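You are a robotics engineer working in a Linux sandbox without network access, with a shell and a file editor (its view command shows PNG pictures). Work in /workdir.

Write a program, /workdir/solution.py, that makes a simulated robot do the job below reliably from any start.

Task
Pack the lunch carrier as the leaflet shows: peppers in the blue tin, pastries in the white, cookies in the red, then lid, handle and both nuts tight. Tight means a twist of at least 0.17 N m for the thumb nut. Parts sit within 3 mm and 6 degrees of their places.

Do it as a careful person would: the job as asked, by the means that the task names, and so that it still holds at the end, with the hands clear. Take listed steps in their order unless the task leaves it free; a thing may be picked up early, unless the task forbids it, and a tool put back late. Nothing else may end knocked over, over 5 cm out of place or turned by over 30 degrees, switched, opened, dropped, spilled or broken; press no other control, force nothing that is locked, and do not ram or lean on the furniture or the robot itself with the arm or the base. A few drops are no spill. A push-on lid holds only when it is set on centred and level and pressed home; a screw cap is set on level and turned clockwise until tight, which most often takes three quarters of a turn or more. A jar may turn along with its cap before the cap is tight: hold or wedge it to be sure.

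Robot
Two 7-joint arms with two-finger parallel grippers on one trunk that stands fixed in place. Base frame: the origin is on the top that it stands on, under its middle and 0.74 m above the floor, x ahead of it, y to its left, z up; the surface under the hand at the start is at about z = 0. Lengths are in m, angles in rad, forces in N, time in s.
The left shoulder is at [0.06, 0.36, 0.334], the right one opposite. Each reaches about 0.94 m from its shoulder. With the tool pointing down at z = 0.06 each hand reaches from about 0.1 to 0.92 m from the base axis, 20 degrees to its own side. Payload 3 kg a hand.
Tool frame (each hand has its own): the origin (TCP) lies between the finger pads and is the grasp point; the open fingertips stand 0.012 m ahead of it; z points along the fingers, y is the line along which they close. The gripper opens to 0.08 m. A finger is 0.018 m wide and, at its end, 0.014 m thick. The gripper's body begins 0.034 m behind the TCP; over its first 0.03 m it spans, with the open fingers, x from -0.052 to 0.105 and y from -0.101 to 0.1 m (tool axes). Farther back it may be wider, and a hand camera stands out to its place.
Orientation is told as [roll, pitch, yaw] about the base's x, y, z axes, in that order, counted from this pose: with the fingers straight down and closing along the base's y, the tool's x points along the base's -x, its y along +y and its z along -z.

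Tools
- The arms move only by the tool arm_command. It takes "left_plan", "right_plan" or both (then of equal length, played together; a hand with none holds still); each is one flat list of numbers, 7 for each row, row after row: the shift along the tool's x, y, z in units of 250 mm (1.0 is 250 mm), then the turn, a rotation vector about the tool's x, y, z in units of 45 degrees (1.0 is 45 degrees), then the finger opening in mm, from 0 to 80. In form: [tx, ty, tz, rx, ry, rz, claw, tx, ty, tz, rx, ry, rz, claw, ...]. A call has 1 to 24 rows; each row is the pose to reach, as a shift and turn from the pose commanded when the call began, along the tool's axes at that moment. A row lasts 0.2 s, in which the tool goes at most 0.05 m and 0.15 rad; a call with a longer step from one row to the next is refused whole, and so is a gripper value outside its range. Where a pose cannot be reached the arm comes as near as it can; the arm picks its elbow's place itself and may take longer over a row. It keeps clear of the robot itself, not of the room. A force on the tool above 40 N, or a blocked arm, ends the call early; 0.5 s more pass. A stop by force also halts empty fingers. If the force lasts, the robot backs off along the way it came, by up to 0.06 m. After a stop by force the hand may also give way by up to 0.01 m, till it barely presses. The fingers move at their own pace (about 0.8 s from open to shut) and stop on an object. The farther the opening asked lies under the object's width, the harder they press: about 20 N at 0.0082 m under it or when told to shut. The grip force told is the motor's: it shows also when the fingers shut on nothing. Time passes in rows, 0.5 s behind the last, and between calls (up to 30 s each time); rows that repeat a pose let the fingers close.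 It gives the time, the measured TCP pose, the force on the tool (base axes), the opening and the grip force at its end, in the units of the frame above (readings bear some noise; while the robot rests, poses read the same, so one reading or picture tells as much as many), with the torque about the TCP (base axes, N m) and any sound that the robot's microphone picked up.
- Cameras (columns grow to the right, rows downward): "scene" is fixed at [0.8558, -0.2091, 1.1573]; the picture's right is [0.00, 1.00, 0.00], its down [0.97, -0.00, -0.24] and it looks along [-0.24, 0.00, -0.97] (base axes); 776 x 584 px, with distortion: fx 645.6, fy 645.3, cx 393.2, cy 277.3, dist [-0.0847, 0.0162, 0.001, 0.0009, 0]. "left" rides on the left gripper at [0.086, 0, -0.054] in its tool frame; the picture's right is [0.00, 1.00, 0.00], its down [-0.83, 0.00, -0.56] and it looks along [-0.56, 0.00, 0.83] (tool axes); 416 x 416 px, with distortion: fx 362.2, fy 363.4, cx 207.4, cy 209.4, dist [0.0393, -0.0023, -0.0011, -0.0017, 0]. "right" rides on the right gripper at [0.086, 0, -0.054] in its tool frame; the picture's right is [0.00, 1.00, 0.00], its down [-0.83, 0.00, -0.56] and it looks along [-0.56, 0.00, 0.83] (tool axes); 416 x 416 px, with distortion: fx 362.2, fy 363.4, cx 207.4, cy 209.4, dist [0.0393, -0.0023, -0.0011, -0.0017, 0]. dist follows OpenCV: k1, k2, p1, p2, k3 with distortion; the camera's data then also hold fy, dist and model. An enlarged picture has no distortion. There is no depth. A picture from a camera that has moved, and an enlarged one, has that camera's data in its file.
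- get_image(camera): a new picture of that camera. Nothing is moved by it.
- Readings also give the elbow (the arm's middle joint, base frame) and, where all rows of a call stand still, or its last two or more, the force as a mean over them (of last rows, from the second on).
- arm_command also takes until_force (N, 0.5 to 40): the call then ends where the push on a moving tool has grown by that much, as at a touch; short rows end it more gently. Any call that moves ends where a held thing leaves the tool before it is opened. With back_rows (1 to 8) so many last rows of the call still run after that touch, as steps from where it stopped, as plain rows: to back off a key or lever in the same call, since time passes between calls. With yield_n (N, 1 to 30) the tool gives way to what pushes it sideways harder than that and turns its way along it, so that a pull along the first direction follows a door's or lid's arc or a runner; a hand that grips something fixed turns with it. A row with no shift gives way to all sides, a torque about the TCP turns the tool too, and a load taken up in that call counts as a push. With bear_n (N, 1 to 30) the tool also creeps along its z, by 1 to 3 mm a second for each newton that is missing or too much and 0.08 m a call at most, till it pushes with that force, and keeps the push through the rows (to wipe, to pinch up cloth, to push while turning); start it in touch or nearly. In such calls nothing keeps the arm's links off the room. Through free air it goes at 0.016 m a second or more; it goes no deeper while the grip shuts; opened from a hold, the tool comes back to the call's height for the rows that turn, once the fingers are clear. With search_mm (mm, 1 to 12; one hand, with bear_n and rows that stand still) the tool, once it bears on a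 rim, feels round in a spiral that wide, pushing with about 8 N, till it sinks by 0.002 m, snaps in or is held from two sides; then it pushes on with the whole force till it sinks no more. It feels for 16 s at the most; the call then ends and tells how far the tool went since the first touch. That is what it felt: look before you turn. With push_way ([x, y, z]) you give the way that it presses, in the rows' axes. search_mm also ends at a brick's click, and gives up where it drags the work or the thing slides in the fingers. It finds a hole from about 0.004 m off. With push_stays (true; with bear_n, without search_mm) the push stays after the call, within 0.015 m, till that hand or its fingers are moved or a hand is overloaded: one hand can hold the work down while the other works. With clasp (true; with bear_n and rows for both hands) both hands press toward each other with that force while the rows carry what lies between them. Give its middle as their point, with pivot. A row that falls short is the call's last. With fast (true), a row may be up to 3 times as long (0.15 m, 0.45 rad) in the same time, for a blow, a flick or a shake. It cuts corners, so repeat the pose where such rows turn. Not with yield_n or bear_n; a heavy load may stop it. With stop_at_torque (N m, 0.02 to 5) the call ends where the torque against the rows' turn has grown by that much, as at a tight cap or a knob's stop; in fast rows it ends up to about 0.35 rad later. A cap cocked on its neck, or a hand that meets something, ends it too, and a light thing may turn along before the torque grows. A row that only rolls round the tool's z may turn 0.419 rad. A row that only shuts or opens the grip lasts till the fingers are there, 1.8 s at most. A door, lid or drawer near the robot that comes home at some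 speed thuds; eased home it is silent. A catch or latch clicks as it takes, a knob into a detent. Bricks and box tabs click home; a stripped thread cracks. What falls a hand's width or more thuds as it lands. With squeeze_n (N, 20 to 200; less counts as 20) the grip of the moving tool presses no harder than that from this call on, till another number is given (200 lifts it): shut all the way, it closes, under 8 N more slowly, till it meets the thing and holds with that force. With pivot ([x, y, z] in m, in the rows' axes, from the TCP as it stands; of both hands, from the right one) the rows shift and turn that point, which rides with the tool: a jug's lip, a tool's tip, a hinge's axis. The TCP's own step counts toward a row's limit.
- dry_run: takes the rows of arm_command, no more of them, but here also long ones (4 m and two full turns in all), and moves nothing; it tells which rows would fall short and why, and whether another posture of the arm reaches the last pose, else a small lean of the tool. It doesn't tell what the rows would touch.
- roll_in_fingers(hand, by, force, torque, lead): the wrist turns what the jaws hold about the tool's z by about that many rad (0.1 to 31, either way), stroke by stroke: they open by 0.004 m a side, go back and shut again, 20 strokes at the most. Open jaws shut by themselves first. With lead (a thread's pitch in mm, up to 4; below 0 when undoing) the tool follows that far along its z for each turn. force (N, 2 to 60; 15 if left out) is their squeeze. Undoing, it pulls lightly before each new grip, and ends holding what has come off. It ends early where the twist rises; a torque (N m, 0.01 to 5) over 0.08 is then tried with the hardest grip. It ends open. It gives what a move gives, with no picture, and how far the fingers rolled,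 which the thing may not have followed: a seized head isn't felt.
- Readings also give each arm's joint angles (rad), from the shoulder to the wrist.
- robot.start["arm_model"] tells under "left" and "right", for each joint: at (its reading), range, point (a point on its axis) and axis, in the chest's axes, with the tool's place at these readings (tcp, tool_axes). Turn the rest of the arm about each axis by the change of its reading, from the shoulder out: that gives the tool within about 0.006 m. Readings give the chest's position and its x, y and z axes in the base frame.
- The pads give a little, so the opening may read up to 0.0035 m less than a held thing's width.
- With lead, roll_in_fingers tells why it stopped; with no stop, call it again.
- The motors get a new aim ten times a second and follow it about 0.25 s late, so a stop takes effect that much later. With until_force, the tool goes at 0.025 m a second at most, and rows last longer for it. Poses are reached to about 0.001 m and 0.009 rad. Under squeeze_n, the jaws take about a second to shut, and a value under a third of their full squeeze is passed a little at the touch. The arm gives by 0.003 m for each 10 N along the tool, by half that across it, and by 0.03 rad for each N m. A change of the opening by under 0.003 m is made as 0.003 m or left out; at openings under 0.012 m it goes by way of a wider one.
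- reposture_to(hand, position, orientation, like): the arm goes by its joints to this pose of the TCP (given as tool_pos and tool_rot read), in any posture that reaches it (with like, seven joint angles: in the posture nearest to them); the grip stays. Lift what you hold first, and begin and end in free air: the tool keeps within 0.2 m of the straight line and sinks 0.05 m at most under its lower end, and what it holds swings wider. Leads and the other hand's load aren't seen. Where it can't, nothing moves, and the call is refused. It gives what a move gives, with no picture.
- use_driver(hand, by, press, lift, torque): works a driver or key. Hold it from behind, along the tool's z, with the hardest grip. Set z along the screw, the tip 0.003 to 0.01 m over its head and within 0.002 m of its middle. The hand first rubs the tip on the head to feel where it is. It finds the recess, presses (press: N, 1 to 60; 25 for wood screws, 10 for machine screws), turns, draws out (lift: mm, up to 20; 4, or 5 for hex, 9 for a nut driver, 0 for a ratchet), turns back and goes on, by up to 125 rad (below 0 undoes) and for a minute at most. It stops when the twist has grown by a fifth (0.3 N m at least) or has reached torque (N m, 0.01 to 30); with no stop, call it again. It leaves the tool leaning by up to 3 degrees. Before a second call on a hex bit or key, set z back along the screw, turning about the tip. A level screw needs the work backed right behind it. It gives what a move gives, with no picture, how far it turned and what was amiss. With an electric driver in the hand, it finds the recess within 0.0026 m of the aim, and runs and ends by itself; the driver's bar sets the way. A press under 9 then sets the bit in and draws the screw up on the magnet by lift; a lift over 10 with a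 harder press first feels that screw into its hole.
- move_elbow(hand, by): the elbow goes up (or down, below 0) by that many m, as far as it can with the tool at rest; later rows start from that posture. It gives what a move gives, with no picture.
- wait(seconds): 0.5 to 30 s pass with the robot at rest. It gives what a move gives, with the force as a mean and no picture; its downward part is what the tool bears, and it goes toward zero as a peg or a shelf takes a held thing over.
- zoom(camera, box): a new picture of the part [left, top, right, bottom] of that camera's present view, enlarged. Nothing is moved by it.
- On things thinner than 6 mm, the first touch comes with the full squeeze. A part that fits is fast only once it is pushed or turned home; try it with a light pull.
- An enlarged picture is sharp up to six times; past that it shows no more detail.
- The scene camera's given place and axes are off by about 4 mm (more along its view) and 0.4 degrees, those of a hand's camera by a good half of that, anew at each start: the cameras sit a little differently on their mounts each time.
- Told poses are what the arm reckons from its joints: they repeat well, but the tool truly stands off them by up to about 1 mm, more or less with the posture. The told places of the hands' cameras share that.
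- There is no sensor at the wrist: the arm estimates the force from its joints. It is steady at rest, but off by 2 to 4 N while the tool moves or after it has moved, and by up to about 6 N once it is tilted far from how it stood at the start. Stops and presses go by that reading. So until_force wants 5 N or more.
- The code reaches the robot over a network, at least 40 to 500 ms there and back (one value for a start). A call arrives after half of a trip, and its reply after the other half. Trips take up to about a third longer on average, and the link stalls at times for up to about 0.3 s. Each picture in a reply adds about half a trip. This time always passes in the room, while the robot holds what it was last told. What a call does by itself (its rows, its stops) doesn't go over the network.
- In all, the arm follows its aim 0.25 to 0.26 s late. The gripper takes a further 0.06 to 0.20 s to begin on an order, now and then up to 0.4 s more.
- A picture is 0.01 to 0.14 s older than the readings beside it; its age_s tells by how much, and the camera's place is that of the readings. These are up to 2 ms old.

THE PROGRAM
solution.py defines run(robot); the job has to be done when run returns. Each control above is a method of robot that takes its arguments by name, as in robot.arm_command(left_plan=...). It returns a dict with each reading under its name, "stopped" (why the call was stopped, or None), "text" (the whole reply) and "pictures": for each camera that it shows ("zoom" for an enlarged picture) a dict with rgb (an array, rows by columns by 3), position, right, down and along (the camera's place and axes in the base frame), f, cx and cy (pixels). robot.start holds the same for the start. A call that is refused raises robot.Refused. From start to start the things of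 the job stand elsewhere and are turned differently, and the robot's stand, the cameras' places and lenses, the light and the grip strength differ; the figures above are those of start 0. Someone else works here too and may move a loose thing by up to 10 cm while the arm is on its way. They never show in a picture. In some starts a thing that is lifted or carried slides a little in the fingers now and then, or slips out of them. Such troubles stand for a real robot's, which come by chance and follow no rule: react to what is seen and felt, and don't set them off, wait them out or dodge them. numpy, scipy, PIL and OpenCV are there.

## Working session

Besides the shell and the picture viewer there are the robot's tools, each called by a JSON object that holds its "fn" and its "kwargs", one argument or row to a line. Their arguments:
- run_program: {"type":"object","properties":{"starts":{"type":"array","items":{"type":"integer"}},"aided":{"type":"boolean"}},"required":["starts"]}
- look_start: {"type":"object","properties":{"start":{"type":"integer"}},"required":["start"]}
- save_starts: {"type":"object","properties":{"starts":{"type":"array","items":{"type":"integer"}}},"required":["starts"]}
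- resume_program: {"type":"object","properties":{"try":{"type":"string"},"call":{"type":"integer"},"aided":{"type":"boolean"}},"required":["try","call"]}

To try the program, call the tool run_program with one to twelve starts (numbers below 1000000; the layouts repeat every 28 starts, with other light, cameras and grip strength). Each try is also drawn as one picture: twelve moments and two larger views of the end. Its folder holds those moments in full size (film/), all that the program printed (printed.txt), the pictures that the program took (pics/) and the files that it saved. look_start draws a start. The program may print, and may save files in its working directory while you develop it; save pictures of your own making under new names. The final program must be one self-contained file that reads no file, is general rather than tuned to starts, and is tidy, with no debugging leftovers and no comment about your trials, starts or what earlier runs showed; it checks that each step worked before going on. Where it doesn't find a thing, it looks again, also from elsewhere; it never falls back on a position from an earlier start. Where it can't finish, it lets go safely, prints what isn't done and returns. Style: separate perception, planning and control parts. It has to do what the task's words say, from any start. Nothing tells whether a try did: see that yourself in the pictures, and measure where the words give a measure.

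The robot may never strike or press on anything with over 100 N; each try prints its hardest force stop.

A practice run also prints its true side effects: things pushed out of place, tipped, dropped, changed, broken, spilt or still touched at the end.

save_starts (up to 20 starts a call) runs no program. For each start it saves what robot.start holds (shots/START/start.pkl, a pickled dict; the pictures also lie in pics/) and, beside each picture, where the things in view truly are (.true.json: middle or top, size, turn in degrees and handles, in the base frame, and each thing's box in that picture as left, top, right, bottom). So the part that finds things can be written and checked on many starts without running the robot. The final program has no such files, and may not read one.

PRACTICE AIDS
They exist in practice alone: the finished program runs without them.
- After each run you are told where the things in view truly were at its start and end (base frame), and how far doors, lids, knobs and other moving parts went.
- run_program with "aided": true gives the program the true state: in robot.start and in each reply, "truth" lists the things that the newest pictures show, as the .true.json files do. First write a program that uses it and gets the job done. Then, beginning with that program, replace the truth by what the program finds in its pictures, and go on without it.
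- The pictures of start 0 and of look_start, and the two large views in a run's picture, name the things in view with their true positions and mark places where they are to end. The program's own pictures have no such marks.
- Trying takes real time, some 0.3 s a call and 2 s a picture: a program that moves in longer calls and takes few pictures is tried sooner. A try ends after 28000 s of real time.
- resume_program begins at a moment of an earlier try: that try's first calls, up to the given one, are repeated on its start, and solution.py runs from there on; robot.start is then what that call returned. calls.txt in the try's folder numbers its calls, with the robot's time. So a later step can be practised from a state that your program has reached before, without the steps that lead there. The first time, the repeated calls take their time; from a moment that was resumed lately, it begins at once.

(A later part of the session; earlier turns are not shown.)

```bash
cd /workdir; cat src/e_control.py
```

```text
# ======================================================================================================
# Control: routes to arm commands
# ======================================================================================================

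ROWS_PER_CALL = 24
TOUCH, PUSH = 6.0, 12.0  # newtons
TIGHT = 0.17  # newton metres
NUT_SQUEEZE = 22  # newtons: the pads then slip on a nut that is tight, before the carrier turns along
TWIST_STEP = 5 * DEG
NUT_FLATS = 22.7 * MM  # the width of a nut across its flats
OFF_NUT = (HOLDS['nut'].width + 6) * MM  # the opening at which the fingers pass round a nut
PARKING = {'left': (0.48, 0.5, 0.36), 'right': (0.43, -0.65, 0.36)}  # beside the work, in free air
HOVER = (ROD_TOP + 14) * MM  # the height of a part's base over the carrier, before it goes down


class Mishap(Exception):
    """A step did not go as planned."""


class Arm:
    """One arm: its latest readings, its camera and what it carries."""

    def __init__(self, robot, side):
        self.robot, self.side = robot, side
        self.sign = 1 if side == 'left' else -1
        self.shoulder = np.array(robot.start['chest position']) + robot.start['arm_model'][side]['point'][0]
        self.lens = robot.start['pictures'][side]
        self.parking = Pose(PARKING[side], DOWN)
        self.mount = None  # the correction of the camera's told place, once it is calibrated
        self.other = None
        self.load = None  # the carried body, with its pose in the tool frame
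        self.transfer = None  # how it was taken
        self.read(robot.start)
        self.aim, self.claw = self.tool, self.opening  # what the arm and the fingers were last told

    def read(self, reply):
        angles = Rotation.from_euler('xyz', reply[f'{self.side}_tool_rot'])
        self.tool = Pose(reply[f'{self.side}_tool_pos'], angles.as_matrix() @ DOWN)
        self.opening = reply[f'{self.side}_gripper_width']
        self.squeeze = reply[f'{self.side}_gripper_force']
        self.torque = np.array(reply[f'{self.side}_ft_torque'])
        self.joints = np.array(reply[f'{self.side}_joint angles'])

    @property
    def carried(self):
        return self.load and self.load.at(self.tool @ self.load.pose)

    @property
    def pinching(self):
        """Whether the fingers have stopped on something."""
        return self.squeeze > 1.5 and self.opening > self.claw + 0.5 * MM

    @property
    def firmness(self):
        """How firmly the load's pose in the fingers is known."""
        return belief((2.5, 0.6, 2.5), (1.5, 2 if self.load.kind in FOODS else 4, 2), self.tool.R)

    def pause(self, seconds):
        self.read(self.robot.wait(seconds=seconds))

    def hold(self, body):
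        self.load = body.at(self.tool.inverse() @ body.pose)

    def bringing(self, target):
        """The tool pose that brings the load to a pose. A round load keeps the spin at which it was taken."""
        return target @ self.load.pose.inverse()

    def posture(self, tool):
        return Posture(self.shoulder, self.sign, tool)

    def hull(self, tool):
        """Points all over the hand and its load, and under the arm's links."""
        points = [tool(hand_skin(max(self.opening, self.claw))), self.posture(tool).skin]
        return np.vstack(points + ([tool(self.load.skin)] if self.load else []))

    def swing(self, goal):
        """By how much the heading must change on the way to the goal, keeping within the wrist's range."""
        sideways = wrap(bearing(goal.p - self.shoulder) - bearing(self.aim.p - self.shoulder))
        rough = self.sign * (self.posture(goal).joints[6] - self.joints[6]) + sideways
        return rough + wrap(heading_of(goal) - heading_of(self.aim) - rough)

    def is_at(self, goal, distance=6 * MM, angle=2 * DEG):
        return all(np.less(self.tool.gap(goal), (distance, angle)))

    def plan(self, route):
        """A route's poses as rows, counted from the last aim. A number in a route sets the fingers."""
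        rows, back, pose, claw, spin = [], self.aim.inverse(), self.aim, self.claw, np.zeros(3)
        for item in route:
            pose, claw = (item, claw) if isinstance(item, Pose) else (pose, item)
            step = back @ pose
            short = turn_vector(step.R)
            spin = min(short, short - 2 * np.pi * unit(short), key=lambda option: np.linalg.norm(option - spin))
            rows.append([*step.p / 0.25, *spin / (45 * DEG), float(np.clip(claw / MM, 0, 80))])
        return rows

    def reaches(self, goal):
        """Whether the arm can get over a pose and then down to it."""
        lead = Pose((*goal.p[:2], max(goal.p[2] + 0.05, 0.21)), goal.R)
        route = [self.posture(pose).eased for pose in sweep(self.tool, lead, self.swing(lead), 10)[1:-1]] + [lead, goal]
        reply = self.robot.dry_run(**{f'{self.side}_plan': np.ravel(self.plan(route)).tolist()})
        return 'fall short' not in reply['text']

    @property
    def wound(self):
        """Whether the upper arm has turned half round, as it may when it passes the vertical."""
        return abs(self.joints[2]) > np.pi / 2

    def raise_elbow(self):
        """The elbow drifts to the side as the hand moves. Bring it back up, where the plans expect it."""
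        for _ in range(3):
            if abs(np.sin(self.joints[1]) * np.sin(self.joints[2])) > 0.28 and not self.wound:
                self.read(self.robot.move_elbow(hand=self.side, by=0.3))

    def run(self, route, **options):
        """Play a route. Returns why it was stopped, if it was."""
        return play({self: route}, **options)

    def go(self, *goals, pace=1.0, **options):
        """Go straight through some poses. Returns why the move was stopped, if it was."""
        for _ in range(3):
            stopped = self.run(straight(self.aim, *goals, pace=pace), **options)
            if not slipped(stopped):
                return stopped
            goals = goals[-1:]
        raise Mishap('the grip does not hold')

    def rise(self, height, pace=1.0):
        if self.go(self.aim.raised(height), pace=pace):
            raise Mishap('the hand is held down')

    def clear_off(self):
        """Go straight up until the load is higher than the rods, or the empty hand higher than the whole carrier."""
        missing = (HOVER if self.load else HOVER + 25 * MM) - self.hull(self.tool)[:, 2].min()
        if missing > 2 * MM:
            self.rise(missing)

    def feel(self, *goals, force=TOUCH):
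        """Go straight through some poses, slowly. Returns whether a touch of that force ended the move."""
        return bool(self.go(*goals, pace=0.5, until_force=force))

    def grip(self, kind):
        """Close on a part. Food is held by the opening alone, which is asked for again where the fingers overshoot."""
        claw = HOLDS[kind].claw * MM
        for _ in range(3):
            self.run([claw], squeeze_n=20 if kind in FOODS else 200)
            if self.opening > claw - 1.5 * MM:
                break

    def let_go(self, opening):
        self.run([opening])
        self.load = self.transfer = None

    def roll(self, start, angle):
        """Rows that only turn the tool about its own axis; clockwise, seen from above, for a positive angle."""
        count = int(abs(angle) / ROW_ROLL) + 1
        return [start.spun(angle * (k + 1) / count) for k in range(count)]

    def regrip(self, middle):
        """Let go of a nut, turn back to where a stroke begins, and take hold of it again."""
        rows = self.roll(self.aim, turn_vector(self.aim.R.T @ middle.spun(-STROKE / 2).R)[2])
        self.run([OFF_NUT, *rows, rows[-1], 0.0], squeeze_n=NUT_SQUEEZE)
        if not self.pinching:
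            raise Mishap('the nut is not between the fingers')

    def stroke(self, middle):
        """Take a new hold of a nut and turn it clockwise. Returns whether it was felt to slip between the pads."""
        self.regrip(middle)
        before = self.opening
        if self.run(self.roll(self.aim, STROKE)):
            raise Mishap('the turn of a nut was stopped')
        return abs(self.opening - before) > 0.3 * MM

    def twist(self, middle):
        """Turn a nut in small steps until it begins to force the fingers off its flats.

        Returns the torque that it bears then, read against open fingers.
        """
        self.regrip(middle)
        narrowest = self.opening
        for _ in range(int(STROKE / TWIST_STEP)):
            self.run([self.aim.spun(TWIST_STEP)])
            narrowest = min(narrowest, self.opening)
            if narrowest + 0.2 * MM < self.opening and narrowest < NUT_FLATS + 0.5 * MM:
                break
        held = self.torque[2]
        self.let_go(OFF_NUT)
        return held - self.torque[2]

    def blinds(self):
        return [(solid, pose, 2 * MM) for solid, pose in hand_pieces(self.tool, self.opening)]

    def look(self, centre=None, radius=None):
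        """A picture from the hand's camera; enlarged round a ball, if one is given."""
        if centre is None:
            picture = self.robot.get_image(camera=self.side)['pictures'][self.side]
        else:
            seen = (self.tool @ CAMERA @ (self.mount or Pose())).inverse()(centre)
            depth, edge = max(seen[2], 0.03), min(self.lens['rgb'].shape[:2])
            half = np.clip(self.lens['f'] * radius / depth * np.linalg.norm(seen) / depth, edge / 12, edge / 2)
            middle = np.clip(seen[:2] / depth * self.lens['f'] + (self.lens['cx'], self.lens['cy']), half, edge - half)
            box = np.r_[middle - half, middle + half].round().astype(int).tolist()
            picture = self.robot.zoom(camera=self.side, box=box)['pictures']['zoom']
        return View(picture, self.mount, self.blinds()[:2 * len(FINGER)] + self.other.blinds())


def slipped(stopped):
    """Whether a call ended because the grip went slack. A light grip does that without losing its load, too."""
    return 'left the tool' in (stopped or '')


def play(routes, **options):
    """Play one call's worth of the routes of one or both arms together. Returns why it was stopped, if it was."""
    plans = {arm: arm.plan(route[:ROWS_PER_CALL]) for arm, route in routes.items()}
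    count = max(map(len, plans.values()))
    flat = {f'{arm.side}_plan': np.ravel(rows + rows[-1:] * (count - len(rows))).tolist() for arm, rows in plans.items()}
    reply = next(iter(plans)).robot.arm_command(**flat, **options)
    for arm, rows in plans.items():
        arm.read(reply)
        arm.other.read(reply)
        last = np.array(rows[-1])
        arm.aim, arm.claw = arm.aim @ Pose(last[:3] * 0.25, turn(last[3:6], 45 * DEG)), last[6] * MM
        on_course = not reply['stopped'] and arm.is_at(arm.aim, 2 * MM, DEG)
        arm.aim = arm.aim.toward(arm.tool, 0.35 if on_course else 1)  # the joints move in steps, so readings scatter
    return reply['stopped']


# ======================================================================================================
# Control: what the two arms do together, guided by their cameras
# ======================================================================================================

TOURS = (  # what the left and the right camera look at: x, y, the distance, and the slant in degrees
    [((0.48, 0.15, 0.56, 15), (0.46, -0.42, 0.60, 22)), ((0.52, 0.25, 0.45, 0), (0.48, -0.28, 0.52, 0)),
     ((0.52, 0.03, 0.45, 0), (0.50, -0.52, 0.52, 0))],
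    [((0.62, 0.00, 0.45, 15), (0.58, -0.60, 0.50, 15)), ((0.60, 0.40, 0.45, 15), (0.55, -0.20, 0.45, 15)),
     ((0.42, 0.35, 0.50, 0), (0.34, -0.30, 0.50, 0))],
)


class Crew:
    """Both arms, and what they know of the table."""

    def __init__(self, robot):
        self.robot = robot
        self.left, self.right = self.arms = Arm(robot, 'left'), Arm(robot, 'right')
        self.left.other, self.right.other = self.right, self.left
        self.table = Table()

    def advance(self, goals):
        """Take one or both hands through free air toward their goals, as far as one call goes."""
        terrain = Terrain(self.table.bodies(), 15 * MM)
        stopped = play({arm: transit(arm, goal, terrain) for arm, goal in goals.items()})
        if stopped and not slipped(stopped):
            raise Mishap(f'a move was stopped: {stopped}')
        for arm in goals:
            if stopped and arm.load:
                self.check_load(arm)
            arm.raise_elbow()

    def unwind(self, arm):
        """Turn an upper arm back, in the free air of its parking place."""
        for _ in range(3):
            if not arm.is_at(arm.parking, 50 * MM, 20 * DEG):
                self.advance({arm: arm.parking})
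        arm.read(self.robot.reposture_to(hand=arm.side, position=arm.parking.p.tolist(), orientation=[0, 0, 0],
                                         like=arm.posture(arm.parking).joints.tolist()))
        arm.aim = arm.tool

    def travel(self, goals):
        """Take one or both hands to their goals."""
        for _ in range(6):
            for arm in goals:
                if arm.wound:
                    self.unwind(arm)
            remaining = {arm: goal for arm, goal in goals.items() if not arm.is_at(goal, 3 * MM, DEG)}
            if not remaining:
                return
            self.advance(remaining)
        if not all(arm.is_at(goal, 15 * MM, 4 * DEG) for arm, goal in goals.items()):
            raise Mishap('a hand did not get to its goal')

    def posts(self, arm):
        """Two poses from which a hand can watch the other one work on the carrier, the nearer one first."""
        return viewpoints([arm], self.table.bodies(), self.table.frame.pose.p + Z * ROD_TOP * MM, 0.42, 60,
                          -arm.sign * np.array([90, 100, 110]), (-30, 30))[1]

    def make_way(self, arm, points):
        """Take the other hand out of the way of this one, which is going to work at some points."""
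        def clear(pose):
            return all(arm.sign * (point - pose.p)[1] > 0.08 and np.linalg.norm((point - pose.p)[:2]) > 0.24 for point in points)

        if not clear(arm.other.tool):
            self.travel({arm.other: next(filter(clear, self.posts(arm.other)), arm.other.parking)})

    def watch(self, arm, centre, radius, count):
        """Pictures from one or both of an arm's watch posts."""
        views = []
        for post in self.posts(arm)[:count]:
            if not arm.is_at(post, 20 * MM, 4 * DEG):
                self.travel({arm: post})
            views.append(arm.look(centre, radius))
        return views

    def survey(self):
        """Look the table over, from a second set of places too if need be, and find everything anew."""
        shots = []
        for tour in TOURS:
            for stop in tour:
                self.travel({arm: eye_pose(np.array([x, y, 0]), distance, 0, slant * DEG)
                             for arm, (x, y, distance, slant) in zip(self.arms, stop)})
                shots += [(arm, arm.look()) for arm in self.arms]
            views = [view for _, view in shots]
            furnished = self.table.locate_fixtures(views)
            if self.table.locate_carrier(views):
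                for arm, view in shots:
                    view.mount = arm.mount or self.calibrate(arm)
                if self.table.locate_parts(views) and furnished:
                    return
        if not self.table.carrier:
            raise Mishap('the frame is not to be seen')

    def calibrate(self, arm):
        """Find how a camera sits on its mount, by looking at the frame from three sides."""
        frame, views = self.table.frame, []
        self.make_way(arm, [frame.centre + 0.2 * side * Y for side in SIDES])
        ahead = bearing(frame.centre - arm.shoulder) / DEG
        for pose in viewpoints([arm], self.table.bodies(), frame.centre, 0.27, 34, ahead + np.arange(-40, 41, 20), (80, 0, -80))[1]:
            self.travel({arm: pose})
            views.append(arm.look(frame.centre, 0.115))
        fit_well([frame], views, [RESTING], 6 * MM, calibrate=True)
        if frame.quality < PRESENT:
            raise Mishap('the frame is not where it was seen')
        arm.mount = views[0].mount
        return arm.mount

    def look_round(self, centre, distance):
        """Two pictures of a spot from above, taken from two sides."""
        arms = sorted(self.arms, key=lambda arm: np.linalg.norm(centre - arm.shoulder))
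        arm, poses = viewpoints(arms, self.table.bodies(), centre, distance, 35, range(0, 360, 10), (-40, 40))
        self.make_way(arm, [pose.p for pose in poses])
        views = []
        for pose in poses:
            self.travel({arm: pose})
            views.append(arm.look())
        return views

    def look_in(self, arm, place, tin):
        """Two pictures of a place in a tin: from where the hand is, and from about a quarter turn further round."""
        views = [arm.look(tin.centre, 0.085)]
        distance, headings = (HOVER + 0.1 - place[2]) / np.cos(22 * DEG), heading_of(arm.tool) / DEG + np.array([-75, 75])
        self.travel({arm: viewpoints([arm], self.table.bodies(), place, distance, 22, headings)[1][0]})
        return views + [arm.look(tin.centre, 0.085)]

    def inspect(self, body):
        """Look at a part on the table, or round where it lay, and note how it lies now."""
        others = [other for other in self.table.bodies(but=body) if other not in self.table.mats]
        found = find(self.look_round(body.centre, 0.24 + body.shape.radius), {body.kind: 1}, self.table.mats, others)
        if not found:
            self.table.phantoms.append(body)
            raise Mishap(f'the {body.kind} is not where it was seen')
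        body.pose = found[0].pose

    def choose(self, body, grips, targets, **options):
        """The best way to bring a body to one of the targets that an arm can really go, if there is any."""
        favourite = self.right if body.kind in (*TIN_HEIGHT, 'lid') else self.left
        verdicts = {}

        def within_reach(way, pose):
            key = (way.arm, *pose.p.round(4), *pose.R.round(3).ravel())
            if key not in verdicts and len(verdicts) < 40:
                self.make_way(way.arm, [way.pick.p, way.target.p])
                verdicts[key] = way.arm.reaches(pose)
            return verdicts.get(key)

        ways = transfers((favourite, favourite.other), body, grips, targets, self.table.bodies(but=body), **options)
        return next((way for way in ways if within_reach(way, way.release) and within_reach(way, way.pick)), None)

    def pick(self, body, way):
        """Take a part up. Returns False, with its pose corrected, if it doesn't lie as was thought."""
        arm, grip = way.arm, way.grip
        lead = (70 if body.kind in TIN_HEIGHT else 45) * MM
        self.make_way(arm, [way.pick.p])
        arm.claw = grip.wide
        self.travel({arm: way.pick.raised(lead)})
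        others = [other for other in self.table.bodies(but=body) if other not in self.table.fixtures]
        seen = refit(body.at(way.origin), [arm.look()], None if self.table.lodges(body) else self.table.mats, others)
        pick = seen.pose @ grip.pose
        if seen.quality < PRESENT:
            self.inspect(body)
            return False
        body.pose = seen.pose
        blocked = Terrain(self.table.bodies(but=body), MM).gap(pick(hand_skin(grip.wide))) < 0
        if blocked or any(np.greater(pick.gap(way.pick), (7 * MM, 10 * DEG))):
            return False
        if arm.feel(pick.raised(lead - 15 * MM), pick):
            raise Mishap(f'the fingers met something on their way down to the {body.kind}')
        arm.grip(body.kind)
        self.table.loose.remove(body)
        arm.hold(seen.at(seen.pose.shifted(arm.tool.R[:, 1] * ((arm.tool.p - pick.p) @ arm.tool.R[:, 1]))))
        arm.transfer = Transfer(arm, grip, seen.pose, way.target)
        arm.rise(25 * MM, pace=0.4)
        self.check_load(arm)
        return True

    def holds(self, arm):
        """Whether the load is still in the fingers; how it sits there is noted. Food is held too lightly to be felt."""
        held, view = arm.carried, arm.look()
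        fit_well([held], [view], [arm.firmness], 4 * MM)
        seen = held.quality * paint_match(held, [view]) > PRESENT
        if seen:
            arm.hold(held)
        if held.kind in FOODS:
            return seen
        if not arm.pinching:
            arm.pause(1.0)
        return arm.pinching

    def check_load(self, arm):
        """See that the load is still in the fingers. Returns by what angle it has turned in them."""
        before = arm.load
        if not self.holds(arm):
            raise Mishap(f'the {before.kind} is not in the fingers')
        return before.pose.gap(arm.load.pose)[1]

    def set_down(self, arm, target):
        """Stand the load on the table."""
        self.make_way(arm, [target.p])
        self.travel({arm: arm.bringing(target).raised(25 * MM)})
        arm.feel(arm.bringing(target).raised(MM))
        self.table.loose.append(arm.load.at(target))
        arm.let_go(arm.transfer.grip.wide)
        arm.rise(40 * MM)

    def free_hands(self):
        """Put back what a hand holds, and take both hands up and away from what they were at."""
        for arm in self.arms:
            if arm.load and self.holds(arm):
                arm.clear_off()
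                self.set_down(arm, return_pose(arm, self.table))
            elif arm.load or arm.pinching:
                arm.let_go(arm.opening + 4 * MM)
            arm.clear_off()

    def gauge(self, arm, views, base):
        """Measure the load and a part of the carrier in the same pictures, so that the cameras' errors cancel."""
        held, seen = arm.carried, base.at(base.pose)
        scenery = [body for body in self.table.carrier if body is not base]
        fit_well([held, seen], views, [arm.firmness, STANDING], 3.5 * MM, scenery)
        if seen.quality < PRESENT:
            raise Mishap('the carrier is not where it was seen')
        if not shows(held, views, [seen, *scenery]):
            raise Mishap(f'the {held.kind} is not held as was thought')
        arm.hold(held)
        self.table.follow(base, seen.pose)
```

```bash
cd /workdir; cat src/f_job.py
```

```text
# ======================================================================================================
# The job
# ======================================================================================================

ATTEMPTS = 5
ALLOWED_SHIFT, ALLOWED_TURN = 3 * MM, 6 * DEG
MOST_STROKES = 10


class Packer(Crew):
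    """The steps of the leaflet."""

    def __init__(self, robot):
        super().__init__(robot)
        self.served = None  # the place in which a part was last let go

    def fetch(self, place):
        """Take up a part for a place, standing it up first if it has fallen over. Returns the arm that holds it."""
        inspected = set()
        for _ in range(8):
            spare = [body for body in self.table.loose if body.kind == place.kind]
            if not spare:
                raise Mishap(f'no {place.kind} is to be seen')
            lodged = [body for body in spare if self.table.lodges(body)]
            body = min(lodged or spare, key=lambda body: body.pose.tilt + np.linalg.norm(body.centre - self.table.frame.centre))
            if body.pose.tilt > 3 * DEG and body not in inspected and not lodged:
                self.inspect(body)
                inspected.add(body)
            grips = righting_grips(body) if body.fallen else usual_grips(body.kind)
            drop = FOOD_DROP if body.kind in FOODS and not body.fallen else 0.0
            way = self.choose(body, grips, place.poses(self.table), drop=drop)
            if not way:
                self.rearrange(body)
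            elif self.pick(body, way):
                return way.arm
        raise Mishap(f'no {place.kind} could be taken up')

    def rearrange(self, body):
        """Stand a part upright on a free spot; if the hand can't, at least move it there as it lies."""
        spots = free_poses(self.table, body)
        upright = [Pose((*pose.p[:2], MAT_TOP * MM), turn(Z, pose.yaw)) for pose in spots]
        way = self.choose(body, righting_grips(body) if body.fallen else cramped_grips(body), upright)
        if not way and body.fallen:
            way = self.choose(body, cramped_grips(body), handiest(self.arms, body, spots, self.table.bodies(but=body)))
        if not way:
            raise Mishap(f'there is no room for the hand at the {body.kind}')
        if self.pick(body, way):
            self.set_down(way.arm, way.target)

    def target(self, arm, place):
        return place.nearest(self.table, arm.transfer.target)

    def over(self, arm, place, height):
        """The tool pose that holds the load over its place, with its base at a height."""
        target = self.target(arm, place)
        return arm.bringing(target.raised(height - target.p[2]))

    def serve(self, arm, place, opening):
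        self.served = place
        arm.let_go(opening)
        arm.clear_off()

    def side_views(self, arm, place):
        """Two pictures of a place from the other hand."""
        return self.watch(arm.other, place.poses(self.table)[0].p + Z * 0.01, 0.11, 2)

    def fill(self, place):
        """Put a piece of food into the topmost tin."""
        arm, tin = self.fetch(place), self.table.top
        self.travel({arm: self.over(arm, place, HOVER), arm.other: self.posts(arm.other)[0]})
        side_view = self.watch(arm.other, (tin.centre + arm.tool.p) / 2, 0.12, 1)
        self.gauge(arm, [arm.look(), *side_view], tin)
        goal = release_pose(arm, self.target(arm, place), self.table.carrier)
        if arm.feel(goal.raised(HOVER - goal.p[2]), goal):
            raise Mishap(f'the {place.kind} met something on its way into the {tin.kind}')
        self.serve(arm, place, arm.transfer.grip.slack)
        self.confirm(place, self.look_in(arm, place.poses(self.table)[0].p, tin))

    def line_up(self, arm, place):
        """Hold the load over its place, and measure how it stands to the part that it must meet."""
        self.travel({arm: self.over(arm, place, HOVER), arm.other: self.posts(arm.other)[0]})
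        if place.kind == 'nut':
            views = [arm.look(), *self.watch(arm.other, arm.carried.pose.p - Z * 20 * MM, 50 * MM, 2)]
        else:
            views = self.watch(arm.other, self.table.frame.pose.p + Z * 0.155, 0.105, 2)
        self.gauge(arm, views, place.base(self.table))

    def lower(self, arm, place):
        """Take the load straight down to its place. Returns whether it went all the way."""
        seat = place.height(self.table)
        inside = max(place.entry(self.table) - 10 * MM, seat + 2 * MM)
        blocked = arm.feel(self.over(arm, place, HOVER - 4 * MM), self.over(arm, place, inside),
                           force=PUSH if place.kind == 'nut' else TOUCH)
        if blocked or self.check_load(arm) > 4 * DEG:
            return False
        arm.feel(arm.aim.raised(seat - 4 * MM - arm.carried.pose.p[2]), force=PUSH)
        return arm.carried.pose.p[2] < seat + 3.5 * MM

    def stack(self, place):
        """Slip a tin, the handle or a nut over the rods, or set the lid on its tin."""
        arm = self.fetch(place)
        for _ in range(ATTEMPTS):
            self.line_up(arm, place)
            if self.lower(arm, place):
                self.serve(arm, place, arm.transfer.grip.wide)
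                return self.confirm(place, self.side_views(arm, place))
            arm.clear_off()
        raise Mishap(f'the {place.kind} does not go on')

    def reach_nut(self, nut, place):
        """Bring open fingers down round a nut on its rod. Returns the arm, and its pose in the middle of a stroke."""
        seats = place.poses(self.table)
        way = self.choose(nut, usual_grips('nut'), seats, swings=(-STROKE / 2, STROKE / 2))
        if not way:
            raise Mishap('there is no room for the hand at a nut')
        arm = way.arm
        arm.claw = way.grip.wide
        self.travel({arm: way.release.raised(40 * MM), arm.other: self.posts(arm.other)[0]})
        views = [arm.look(), *self.watch(arm.other, nut.centre, 50 * MM, 1)]
        fit_well([nut], views, [belief((2.5, 2.5, 3), 0.01)], 4 * MM, self.table.carrier)
        if nut.quality < PRESENT:
            raise Mishap('a nut is not where it was seen')
        middle = way.release.shifted((nut.pose.p - views[0].slip - way.target.p) * (1, 1, 0))
        if arm.feel(middle.raised(25 * MM), middle):
            raise Mishap('the fingers met something on their way down to a nut')
        return arm, middle

    def tighten(self, arm, middle):
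        """Turn a nut that is near the handle until the fingers slip on it and it bears the twist that is asked for."""
        for _ in range(MOST_STROKES):
            if arm.stroke(middle) and arm.twist(middle) > TIGHT:
                return
        raise Mishap('a nut does not get tight')

    def screw(self, side, tight):
        """Run a nut down its thread until it nearly touches the handle, and tighten it if asked to."""
        place = Place('nut', (side * ROD_X, 0, SEATS['nut']), (0, np.pi))
        nut = min((body for body in self.table.carrier if body.kind == 'nut'), key=lambda body: place.error(self.table, body))
        arm, middle = self.reach_nut(nut, place)
        while nut.pose.p[2] > (SEATS['nut'] + 0.8) * MM:
            arm.stroke(middle)
            nut.pose = nut.pose.raised(-STROKE / (2 * np.pi) * PITCH * MM)
        if tight:
            self.tighten(arm, middle)
        arm.let_go(OFF_NUT)
        arm.clear_off()
        nut.pose = self.check(place, self.side_views(arm, place), known=nut).pose

    def check(self, place, views, known=None):
        """Check in some pictures that a part sits in its place, and return it. It may be known as packed already."""
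        base, part = place.base(self.table), Body(place.kind, place.poses(self.table)[0])
        seen = base.at(base.pose) if place.on_tin else self.table.whole(base, but=known)
        scenery = [body for body in self.table.carrier if body is not base and place.on_tin]
        fit_well([part, seen], views, [LOOSE, STANDING], 3.5 * MM, scenery)
        if seen.quality < PRESENT:
            raise Mishap('the carrier is not where it was seen')
        self.table.follow(base, seen.pose)
        shift, angle = place.error(self.table, part)
        if not shows(part, views, [seen, *scenery]) or shift > ALLOWED_SHIFT or angle > ALLOWED_TURN:
            raise Mishap(f'the {place.kind} does not sit in its place')
        loose_fit = place.kind in FOODS
        return part.at(part.pose.levelled(place.height(self.table)) if loose_fit else place.nearest(self.table, part.pose))

    def confirm(self, place, views):
        """Note a part as packed, if the pictures show it in its place."""
        self.table.carrier.append(self.check(place, views))

    def take_stock(self):
        """Free the hands after a mishap, and find everything anew."""
        self.free_hands()
        self.survey()

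    def pack(self, place, again):
        """Fill a place. On a further attempt, first see whether its part has come to rest in it, or near it."""
        self.table.loose = [body for body in self.table.loose if not self.table.lodges(body)]
        missing = sum(body.kind == place.kind for body in self.table.loose + self.table.carrier) < PARTS[place.kind]
        if again and (missing or self.served is place):
            spot = place.poses(self.table)[0]
            views = self.look_round(spot.p + Z * 0.02, 0.3)
            try:
                return self.confirm(place, views)
            except Mishap:
                self.table.loose += filter(None, [find_lodged(views, place.kind, spot, self.table.carrier)])
        (self.fill if place.kind in FOODS else self.stack)(place)

    def steps(self):
        """The whole job as named steps. Each is told whether it is being tried again.

        The handle rocks on the lid's knob, so both nuts are run down before either is tightened.
        """
        steps = [(f'packing a {place.kind}', partial(self.pack, place)) for place in leaflet_order()]
        return steps + [('running the second nut down', lambda again: self.screw(1, tight=False)),
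                        ('tightening the first nut', lambda again: self.screw(-1, tight=True)),
                        ('tightening the second nut', lambda again: self.screw(1, tight=True))]

    def persist(self, name, step):
        """Do a step, trying again after mishaps. Returns whether it worked."""
        for attempt in range(ATTEMPTS):
            try:
                if attempt or not self.table.carrier:
                    self.take_stock()
                step(attempt > 0)
                return True
            except (Mishap, self.robot.Refused) as trouble:
                print(f'While {name}: {trouble}.')
        return False

    def retire(self):
        """Let go of everything and take both hands away from the table."""
        try:
            self.free_hands()
            self.travel({arm: arm.parking for arm in self.arms})
        except (Mishap, self.robot.Refused) as trouble:
            print(f'While taking the hands away: {trouble}.')


def run(robot):
    packer = Packer(robot)
    steps = packer.steps()
    while steps and packer.persist(*steps[0]):
        steps.pop(0)
    packer.retire()
    print('Not done: ' + ', '.join(name for name, _ in steps) + '.' if steps else 'The carrier is packed.')
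```

```bash
cd /workdir; cat src/d_plan.py
```

```text
# ======================================================================================================
# Planning: routes and viewpoints
# ======================================================================================================

ROW_SHIFT, ROW_TURN, ROW_ROLL = 0.045, 0.135, 0.4  # the most that a row may do
HEADROOM = 15 * MM
SECOND_CHOICE = 8.0  # the charge, comparable to seconds, for using the arm that is less well placed


def attitude(heading, lean=0.0):
    """Tool axes for a hand whose camera faces along the heading; a positive lean swings the camera up."""
    return turn(Z, heading) @ turn(Y, lean) @ DOWN


def heading_of(tool):
    return Pose(R=tool.R @ DOWN).yaw


def eye_pose(target, distance, heading, slant):
    """The tool pose from which the camera looks at the target, by `slant` off the vertical."""
    axes = attitude(heading, CAMERA_TILT - slant)
    return Pose(target - distance * axes @ CAMERA.R[:, 2] - axes @ CAMERA_AT, axes)


class Terrain:
    """The height of whatever stands on the table, with each thing widened by a margin."""
    LOW, HIGH = REACH_LOW - 0.15, REACH_HIGH + 0.15

    def __init__(self, bodies, margin):
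        self.step = np.clip(margin / 3, 0.7 * MM, 4 * MM)
        self.heights = np.zeros(((self.HIGH - self.LOW) / self.step).astype(int), np.float32)
        for body in bodies:
            for solid in body.shape.solids:
                self.add(solid, body.pose, margin)

    def cells(self, points):
        return np.clip(((points[:, :2] - self.LOW) / self.step).round().astype(int), 0, np.array(self.heights.shape) - 1)

    def add(self, solid, pose, margin):
        points = pose(solid.points)
        first, last = self.cells(np.array([points.min(0) - margin, points.max(0) + margin]))
        window = np.s_[first[0]:last[0] + 1, first[1]:last[1] + 1]
        places = np.stack(np.mgrid[window], -1) * self.step + self.LOW - pose.p[:2]
        normals = solid.planes[:, :3] @ pose.R.T
        slack = margin * np.hypot(normals[:, 0], normals[:, 1]) - solid.planes[:, 3] - places @ normals[:, :2].T
        upper = normals[:, 2] > -1e-4
        top = (slack[..., upper] / np.maximum(normals[upper, 2], 1e-4)).min(-1)
        covered = top >= (slack[..., ~upper] / normals[~upper, 2]).max(-1)
        if solid.floor is not None:
            top[np.linalg.norm(places, axis=-1) < TIN_INSIDE * MM - margin] = solid.floor * MM
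        self.heights[window] = np.maximum(self.heights[window], np.where(covered, top + pose.p[2], 0))

    def gap(self, points):
        """How far the points may sink before one of them touches; below zero, how far they must rise."""
        return float((points[:, 2] - self.heights[tuple(self.cells(points).T)]).min())

    def cost(self, points):
        """A charge for points that come near, where their place is known only roughly."""
        gap = self.gap(points)
        return np.inf if gap < 0 else max(0.0, 10 - gap / (3 * MM))


def duration(start, goal):
    """About how many seconds an arm takes from one posture to another."""
    return 0.2 * max(np.linalg.norm(goal.tool.p - start.tool.p) / ROW_SHIFT, abs(goal.joints[6] - start.joints[6]) / ROW_TURN)


def straight(start, *goals, pace=1.0):
    """Rows along straight lines through the goals."""
    route = []
    for goal in goals:
        distance, angle = start.gap(goal)
        count = int(max(distance / ROW_SHIFT, angle / ROW_TURN) / pace) + 1
        route += [start.toward(goal, (k + 1) / count) for k in range(count)]
        start = goal
    return route


def sweep(start, goal, swing, count):
    """Poses from the start to the goal, with the heading swung by the given angle on the way."""
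    unswung = goal.turned(turn(Z, -swing))
    return [start.toward(unswung, share).turned(turn(Z, swing * share)) for share in np.linspace(0, 1, count + 1)]


def transit(arm, goal, terrain):
    """Rows that take an arm from its last aim to the goal: over the terrain and no higher, and within easy reach."""
    start, swing = arm.aim, arm.swing(goal)
    distance, angle = start.gap(goal.turned(turn(Z, -swing)))
    poses = sweep(start, goal, swing, int(max(distance / 0.02, (angle + abs(swing)) / 0.12)) + 1)
    poses[1:-1] = [arm.posture(pose).eased for pose in poses[1:-1]]
    needed = np.array([pose.p[2] + max(0, HEADROOM - terrain.gap(arm.hull(pose))) for pose in poses])
    needed = np.maximum(needed, np.maximum(np.r_[needed[1:], 0], np.r_[0, needed[:-1]]) - 5 * MM)
    apart = np.abs(np.arange(len(poses))[:, None] - np.arange(len(poses)))
    needed = (needed - apart * 0.025).max(1)
    heights = np.minimum(np.maximum.accumulate(needed), np.maximum.accumulate(needed[::-1])[::-1])
    raised = [Pose((*pose.p[:2], height), pose.R) for pose, height in zip(poses, heights)]
    raised[1:-1] = [arm.posture(pose).eased for pose in raised[1:-1]]
    route, fine = [start], straight(start, *raised, goal, pace=0.2)
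    for pose, following in zip(fine, fine[1:]):
        distance, angle = route[-1].gap(following)
        if distance > ROW_SHIFT or angle > ROW_TURN:
            route.append(pose)
    return route[1:] + [goal]


def viewpoints(arms, bodies, target, distance, slant, headings, offsets=(0,)):
    """Poses that look at a target from some offsets of one of the headings (in degrees), and the arm to take them.

    The easiest series is chosen, and begins at its nearer end. The first arm is preferred.
    """
    terrain, options = Terrain(bodies, 15 * MM), []
    for arm, heading in itertools.product(arms, headings):
        postures = [arm.posture(eye_pose(target, distance, (heading + offset) * DEG, slant * DEG)) for offset in offsets]
        cost = SECOND_CHOICE * arms.index(arm)
        cost += sum(posture.strain + terrain.cost(arm.hull(posture.tool)) for posture in postures)
        for series in (postures, postures[::-1]):
            way = sum(map(duration, [arm.posture(arm.tool)] + series, series))
            options.append((cost + way, arm, [posture.tool for posture in series]))
    return min(options, key=lambda option: option[0])[1:]


# ======================================================================================================
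# Planning: the places on the carrier, and grips
# ======================================================================================================

SEATS = {'blue tin': 4.3, 'white tin': 54.2, 'red tin': 92.2, 'lid': 122.0, 'handle': 148.0, 'nut': 151.8}
THREAD_START, PITCH = 158.0, 1.0
QUADRANTS = [(22.7, 22.7), (-22.7, -22.7), (-22.7, 22.7), (22.7, -22.7)]
FILLINGS = {  # each tin's food, and the places in it
    'blue tin': ('pepper', QUADRANTS),
    'white tin': ('pastry', [(27.7, 0), (-27.7, 0)]),
    'red tin': ('cookie', QUADRANTS),
}
HEADINGS = np.arange(0, 360, 15) * DEG
FOOD_YAWS = np.array([0, -10, 10, -20, 20, -30, 30]) * DEG
NUT_YAWS = np.array([0, 180, -25, 25, 155, 205]) * DEG
STROKE = 110 * DEG  # how far the fingers can turn a nut beside the handle


@dataclass
class Place:
    """Where a part belongs, in millimetres over the frame or over the topmost tin, and its possible yaws there."""
    kind: str
    spot: tuple
    yaws: tuple
    on_tin: bool = False

    def base(self, table):
        return table.top if self.on_tin else table.frame

    def poses(self, table):
        return [self.base(table).pose @ Pose(np.array(self.spot) * MM, turn(Z, yaw)) for yaw in self.yaws]

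    def height(self, table):
        return self.poses(table)[0].p[2]

    def entry(self, table):
        """The height of the part's base at which it meets the rods, or the lid its tin."""
        if self.kind == 'lid':
            return self.height(table) + TIN_FOOT * MM
        return (ROD_TOP - TIN_HEIGHT.get(self.kind, LUG_BOTTOM) + LUG_BOTTOM) * MM

    def nearest(self, table, pose):
        return min(self.poses(table), key=lambda target: target.gap(pose)[1])

    def error(self, table, body):
        """How far a body is from this place, and by what angle."""
        target = self.nearest(table, body.pose)
        angle = body.pose.tilt if body.shape.round else target.gap(body.pose)[1]
        return np.linalg.norm(target(body.shape.centre) - body.centre), angle


def leaflet_order():
    """All places, in the order in which the leaflet fills them.

    A food's x points to the middle of its tin. A nut's place is where it stops on its rod before it is turned.
    """
    both_ways, places = (0, np.pi), []
    for tin, (food, spots) in FILLINGS.items():
        places.append(Place(tin, (0, 0, SEATS[tin]), both_ways))
        places += [Place(food, (x, y, TIN_FLOOR), bearing((-x, -y)) + FOOD_YAWS, on_tin=True) for x, y in spots]
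    places.append(Place('lid', (0, 0, SEATS['lid'] - SEATS['red tin']), HEADINGS, on_tin=True))
    places.append(Place('handle', (0, 0, SEATS['handle']), both_ways))
    return places + [Place('nut', (side * ROD_X, 0, THREAD_START), NUT_YAWS) for side in SIDES]


@dataclass
class Hold:
    """How a part is held, in millimetres and degrees."""
    width: float
    claw: float  # the opening to ask for; food is soft or brittle, and is barely squeezed
    height: float  # of the TCP over the part's base
    inset: float = 0.0  # of the TCP toward the tin's middle, so that the fingertips clear its wall
    lean: float = 0.0  # of the hand toward the tin's middle, so that it clears the rods


HOLDS = {
    'pepper': Hold(39, 35, 33, 6.2, 13), 'pastry': Hold(50, 47, 21, 7, 6), 'cookie': Hold(40, 36, 16.5, 6, 6),
    'nut': Hold(24.6, 0, 15.5), 'lid': Hold(25.4, 0, 28.5), 'handle': Hold(15.5, 0, 36.2),
    **{name: Hold(8, 0, height - 5) for name, height in TIN_HEIGHT.items()},
}
FOOD_DROP = 24 * MM  # the most that food may fall into its place, where the fingers can't follow it down


@dataclass
class Grip:
    """The tool's pose in a part's frame, the part's width there, and how much less this grip is liked."""
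    pose: Pose
    width: float
    cost: float = 0.0
    play: float = 13 * MM

    @property
    def wide(self):
        """The opening on the way to the part."""
        return min(self.width + self.play, 80 * MM)

    @property
    def slack(self):
        """The opening that just lets go of the part."""
        return self.width + 2.7 * MM


def usual_grips(kind):
    """The grips by which a part is put into the carrier; for round parts, those at one heading."""
    hold = HOLDS[kind]
    point, width = Z * hold.height * MM, hold.width * MM
    if kind in TIN_HEIGHT:
        wall = (TIN_INSIDE + TIN_OUTSIDE) / 2 * MM * Y
        return [Grip(Pose(point + side * wall + Z * abs(lean) / 16 * MM, attitude(heading, lean * DEG)), width, abs(lean) / 3)
                for lean in (0, -16, 16, -30, 30) for side in SIDES for heading in (0, np.pi)]
    if kind == 'handle':
        return [Grip(Pose(point, turn(X, roll * DEG) @ attitude(heading)), width, abs(roll) / 8)
                for roll in (0, -12, 12, -24, 24) for heading in (0, np.pi)]
    if kind in FOODS:
        point, lean = point + X * hold.inset * MM, hold.lean * DEG
        return [Grip(Pose(point, attitude(heading, sign * lean)), width, flipped + cramped, play * MM)
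                for heading, sign, flipped in ((0, 1, 0), (np.pi, -1, 2)) for play, cramped in ((13, 0), (4, 9))]
    return [Grip(Pose(point, DOWN), width)]


def righting_grips(body, offsets=((0, 0), (3, 3), (6, 7))):
    """Grips that close along the level axis about which a fallen part must turn to stand.

    The offsets move the grip toward the part's top and away from the table.
    """
    height, width = (24, 72) if body.kind == 'handle' else (HOLDS[body.kind].height * 0.73, HOLDS[body.kind].width)
    up = body.pose.R.T @ Z
    away = turn(Z, np.sign(up[1]) * np.pi / 2 if body.kind == 'handle' else bearing(up))
    leans = np.arange(0, body.pose.tilt + 2 * DEG, 4 * DEG)
    return [Grip(Pose(away @ (raised, 0, height + along) * MM, away @ turn(Y, lean) @ turn(Z, flip) @ DOWN),
                 width * MM, raised / 4)
            for lean, flip, (along, raised) in itertools.product(leans, (0, np.pi), offsets)]


def cramped_grips(body):
    """Slanted, shallow and narrow variants of the plain grips, good enough to move a part out of a tight corner."""
    if body.fallen:
        plain = sorted(righting_grips(body, [(2, 3.5)]), key=lambda grip: (body.pose.R @ grip.pose.R)[2, 2])[:2]
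    elif body.kind in TIN_HEIGHT:
        plain = [Grip(Pose(R=turn(Z, angle * DEG)) @ grip.pose, grip.width, abs(angle) / 30)
                 for grip in usual_grips(body.kind)[:4] for angle in (0, -45, 45)]
    else:
        hold = HOLDS[body.kind]
        plain = [Grip(Pose(Z * hold.height * MM, attitude(heading)), hold.width * MM)
                 for heading in (0, np.pi)[:1 if body.shape.round else 2]]
    variants = itertools.product(plain, (0, -16, 16, -32, 32), (0, -4, 4), (0, 3, 5.8), (13, 5))
    return [Grip(grip.pose @ Pose(np.array([aside, 0, -back]) * MM, turn(Y, lean * DEG)), grip.width,
                 grip.cost + abs(lean) / 16 + abs(aside) / 4 + back + (13 - play) / 4, play * MM)
            for grip, lean, aside, back, play in variants]


class Room:
    """Judges how much room the hand has among some bodies when it comes straight down."""
    MARGINS, COSTS, CLEARANCE = (7 * MM, 4 * MM, 2 * MM), (0.0, 1.5, 5.0), 1.2 * MM

    def __init__(self, bodies):
        self.terrains = [Terrain(bodies, margin) for margin in self.MARGINS]
        self.rough = Terrain(bodies, 12 * MM)

    def cost(self, points):
        """Nothing for ample room, more for less, and infinity where the points don't fit."""
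        fits = (cost for cost, terrain in zip(self.COSTS, self.terrains) if terrain.gap(points) > self.CLEARANCE)
        return next(fits, np.inf)

    def effort(self, arm, posture, swings=()):
        """The charge for the arm's links and joints as it comes down to a posture, and swings the hand there."""
        passed = [posture.tool.raised(0.09), *(posture.tool.spun(swing) for swing in swings)]
        return self.rough.cost(posture.skin) + max(posture.strain, *(arm.posture(tool).strain for tool in passed))

    def rise(self, points):
        """How far the points must rise to fit."""
        return max(0.0, self.CLEARANCE - self.terrains[-1].gap(points))


@dataclass
class Transfer:
    """One way to move a part: with which arm and grip, from where, and to where."""
    arm: object
    grip: Grip
    origin: Pose
    target: Pose

    @property
    def pick(self):
        return self.origin @ self.grip.pose

    @property
    def release(self):
        return self.target @ self.grip.pose


def transfers(arms, body, grips, targets, others, drop=0.0, swings=()):
    """The ways to bring a body to a target, or to at most `drop` over it, that leave room for the hand. Best first.

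    At the target, the hand must be able to turn by the swings.
    """
    room, own = Room(others), Room([body])
    origins = [body.pose.spun(angle) for angle in HEADINGS] if body.shape.round and not body.fallen else [body.pose]

    def picks(arm, grip):
        now = arm.posture(arm.tool)
        for origin in origins:
            tool = origin @ grip.pose
            hand = tool(hand_skin(grip.wide))
            cost = SECOND_CHOICE * arms.index(arm) + grip.cost + room.cost(hand) + own.cost(hand)
            if cost < np.inf:
                posture = arm.posture(tool)
                yield cost + room.effort(arm, posture) + duration(now, posture), origin, posture

    def releases(arm, grip):
        for number, target in enumerate(targets):
            tool = target @ grip.pose
            hand = tool(hand_skin(grip.slack if drop else grip.wide))
            rise = room.rise(hand)
            if rise <= drop:
                posture = arm.posture(tool.raised(rise))
                cost = room.cost(hand + Z * (rise + 1e-4)) + rise / (4 * MM) + (0.4 * number if drop else 0)
                yield cost + room.effort(arm, posture, swings), target, posture

    def possible(options):
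        return [option for option in options if option[0] < np.inf]

    starts = [(arm, grip, possible(picks(arm, grip))) for arm in arms for grip in grips]
    starts = sorted((start for start in starts if start[2]), key=lambda start: min(option[0] for option in start[2]))
    whole = ((arm, grip, firsts, possible(releases(arm, grip))) for arm, grip, firsts in starts)
    ways = [(first + second + duration(start, end), Transfer(arm, grip, origin, target))
            for arm, grip, firsts, seconds in itertools.islice((entry for entry in whole if entry[3]), 24)
            for (first, origin, start), (second, target, end) in itertools.product(firsts, seconds)]
    return [way for _, way in sorted(ways, key=lambda entry: entry[0])]


def handiest(arms, body, poses, others):
    """Of some poses in which a fallen part might be laid down, those from which it can best be stood up."""
    room = Room(others)
    grips = [grip for grip in righting_grips(body)
             if (poses[0] @ grip.pose)(hand_skin(grip.wide))[:, 2].min() > (MAT_TOP + 2) * MM]
    grips = sorted(grips, key=lambda grip: grip.pose.R[2, 2])[:10]

    def cost(arm, pose, grip):
        tool = pose @ grip.pose
        hand = grip.cost + room.cost(tool(hand_skin(grip.wide)))
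        return hand + room.effort(arm, arm.posture(tool)) if hand < np.inf else hand

    costs = np.array([min(cost(arm, pose, grip) for arm in arms for grip in grips) for pose in poses])
    return [pose for pose, cost in zip(poses, costs) if cost < costs.min() + 3]


def release_pose(arm, target, carrier):
    """The tool pose at which to let go of food: as deep as the opened fingers fit, if need be a little off the wall."""
    terrain, options = Terrain(carrier, 1.5 * MM), []
    for inward in (0, 0.6 * MM, 1.2 * MM):
        tool = arm.bringing(target @ Pose(X * inward))
        rise = max(0, -terrain.gap(tool(hand_skin(arm.transfer.grip.slack)))) + Room.CLEARANCE
        options.append((rise + 4 * inward, tool.raised(rise)))
    return min(options, key=lambda option: option[0])[1]


def free_poses(table, body):
    """Poses in which a part may be put down on a mat, upright or fallen as it is now, with nothing near it.

    The spots are preferred that are roomy, far from tall things, and near the part.
    """
    radius = body.shape.radius + 5 * MM
    spots = np.vstack([mat.pose(corners(*(np.linspace(-reach, reach, 7) for reach in
                                          (mat.shape.solids[0].points.max(0)[:2] - radius) / MM), (MAT_TOP,)))
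                       for mat in table.mats])
    skins = np.vstack([other.skin[::5] for other in table.bodies(but=body) if other not in table.mats])
    room, off_tall, off_body = (np.linalg.norm(spots[:, None, :2] - points[:, :2], axis=2).min(1)
                                for points in (skins, skins[skins[:, 2] > 0.1], body.centre[None]))
    merit = np.minimum(room, radius + 60 * MM) + 0.3 * np.minimum(off_tall, 0.18) - 0.12 * np.abs(off_body - 0.1)
    spots = [spots[k] for k in np.argsort(-merit) if room[k] > radius + 15 * MM][:6]
    return [at_rest(body.at(Pose(spot, turn(Z, yaw) @ body.pose.R)), table.mats).pose
            for spot in spots for yaw in HEADINGS[::2]]


def return_pose(arm, table):
    """Where to put an arm's load down again: where it came from, unless a free spot is much easier for the hand."""
    room, part = Room(table.bodies()), arm.load.at(arm.transfer.origin)

    def cost(target):
        tool = arm.bringing(target)
        hand = room.cost(tool(hand_skin(arm.transfer.grip.wide)) + Z * 2 * MM)
        return hand + room.effort(arm, arm.posture(tool)) + (0 if target is part.pose else SECOND_CHOICE)

    return min(([] if table.lodges(part) else [part.pose]) + free_poses(table, part), key=cost)
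```

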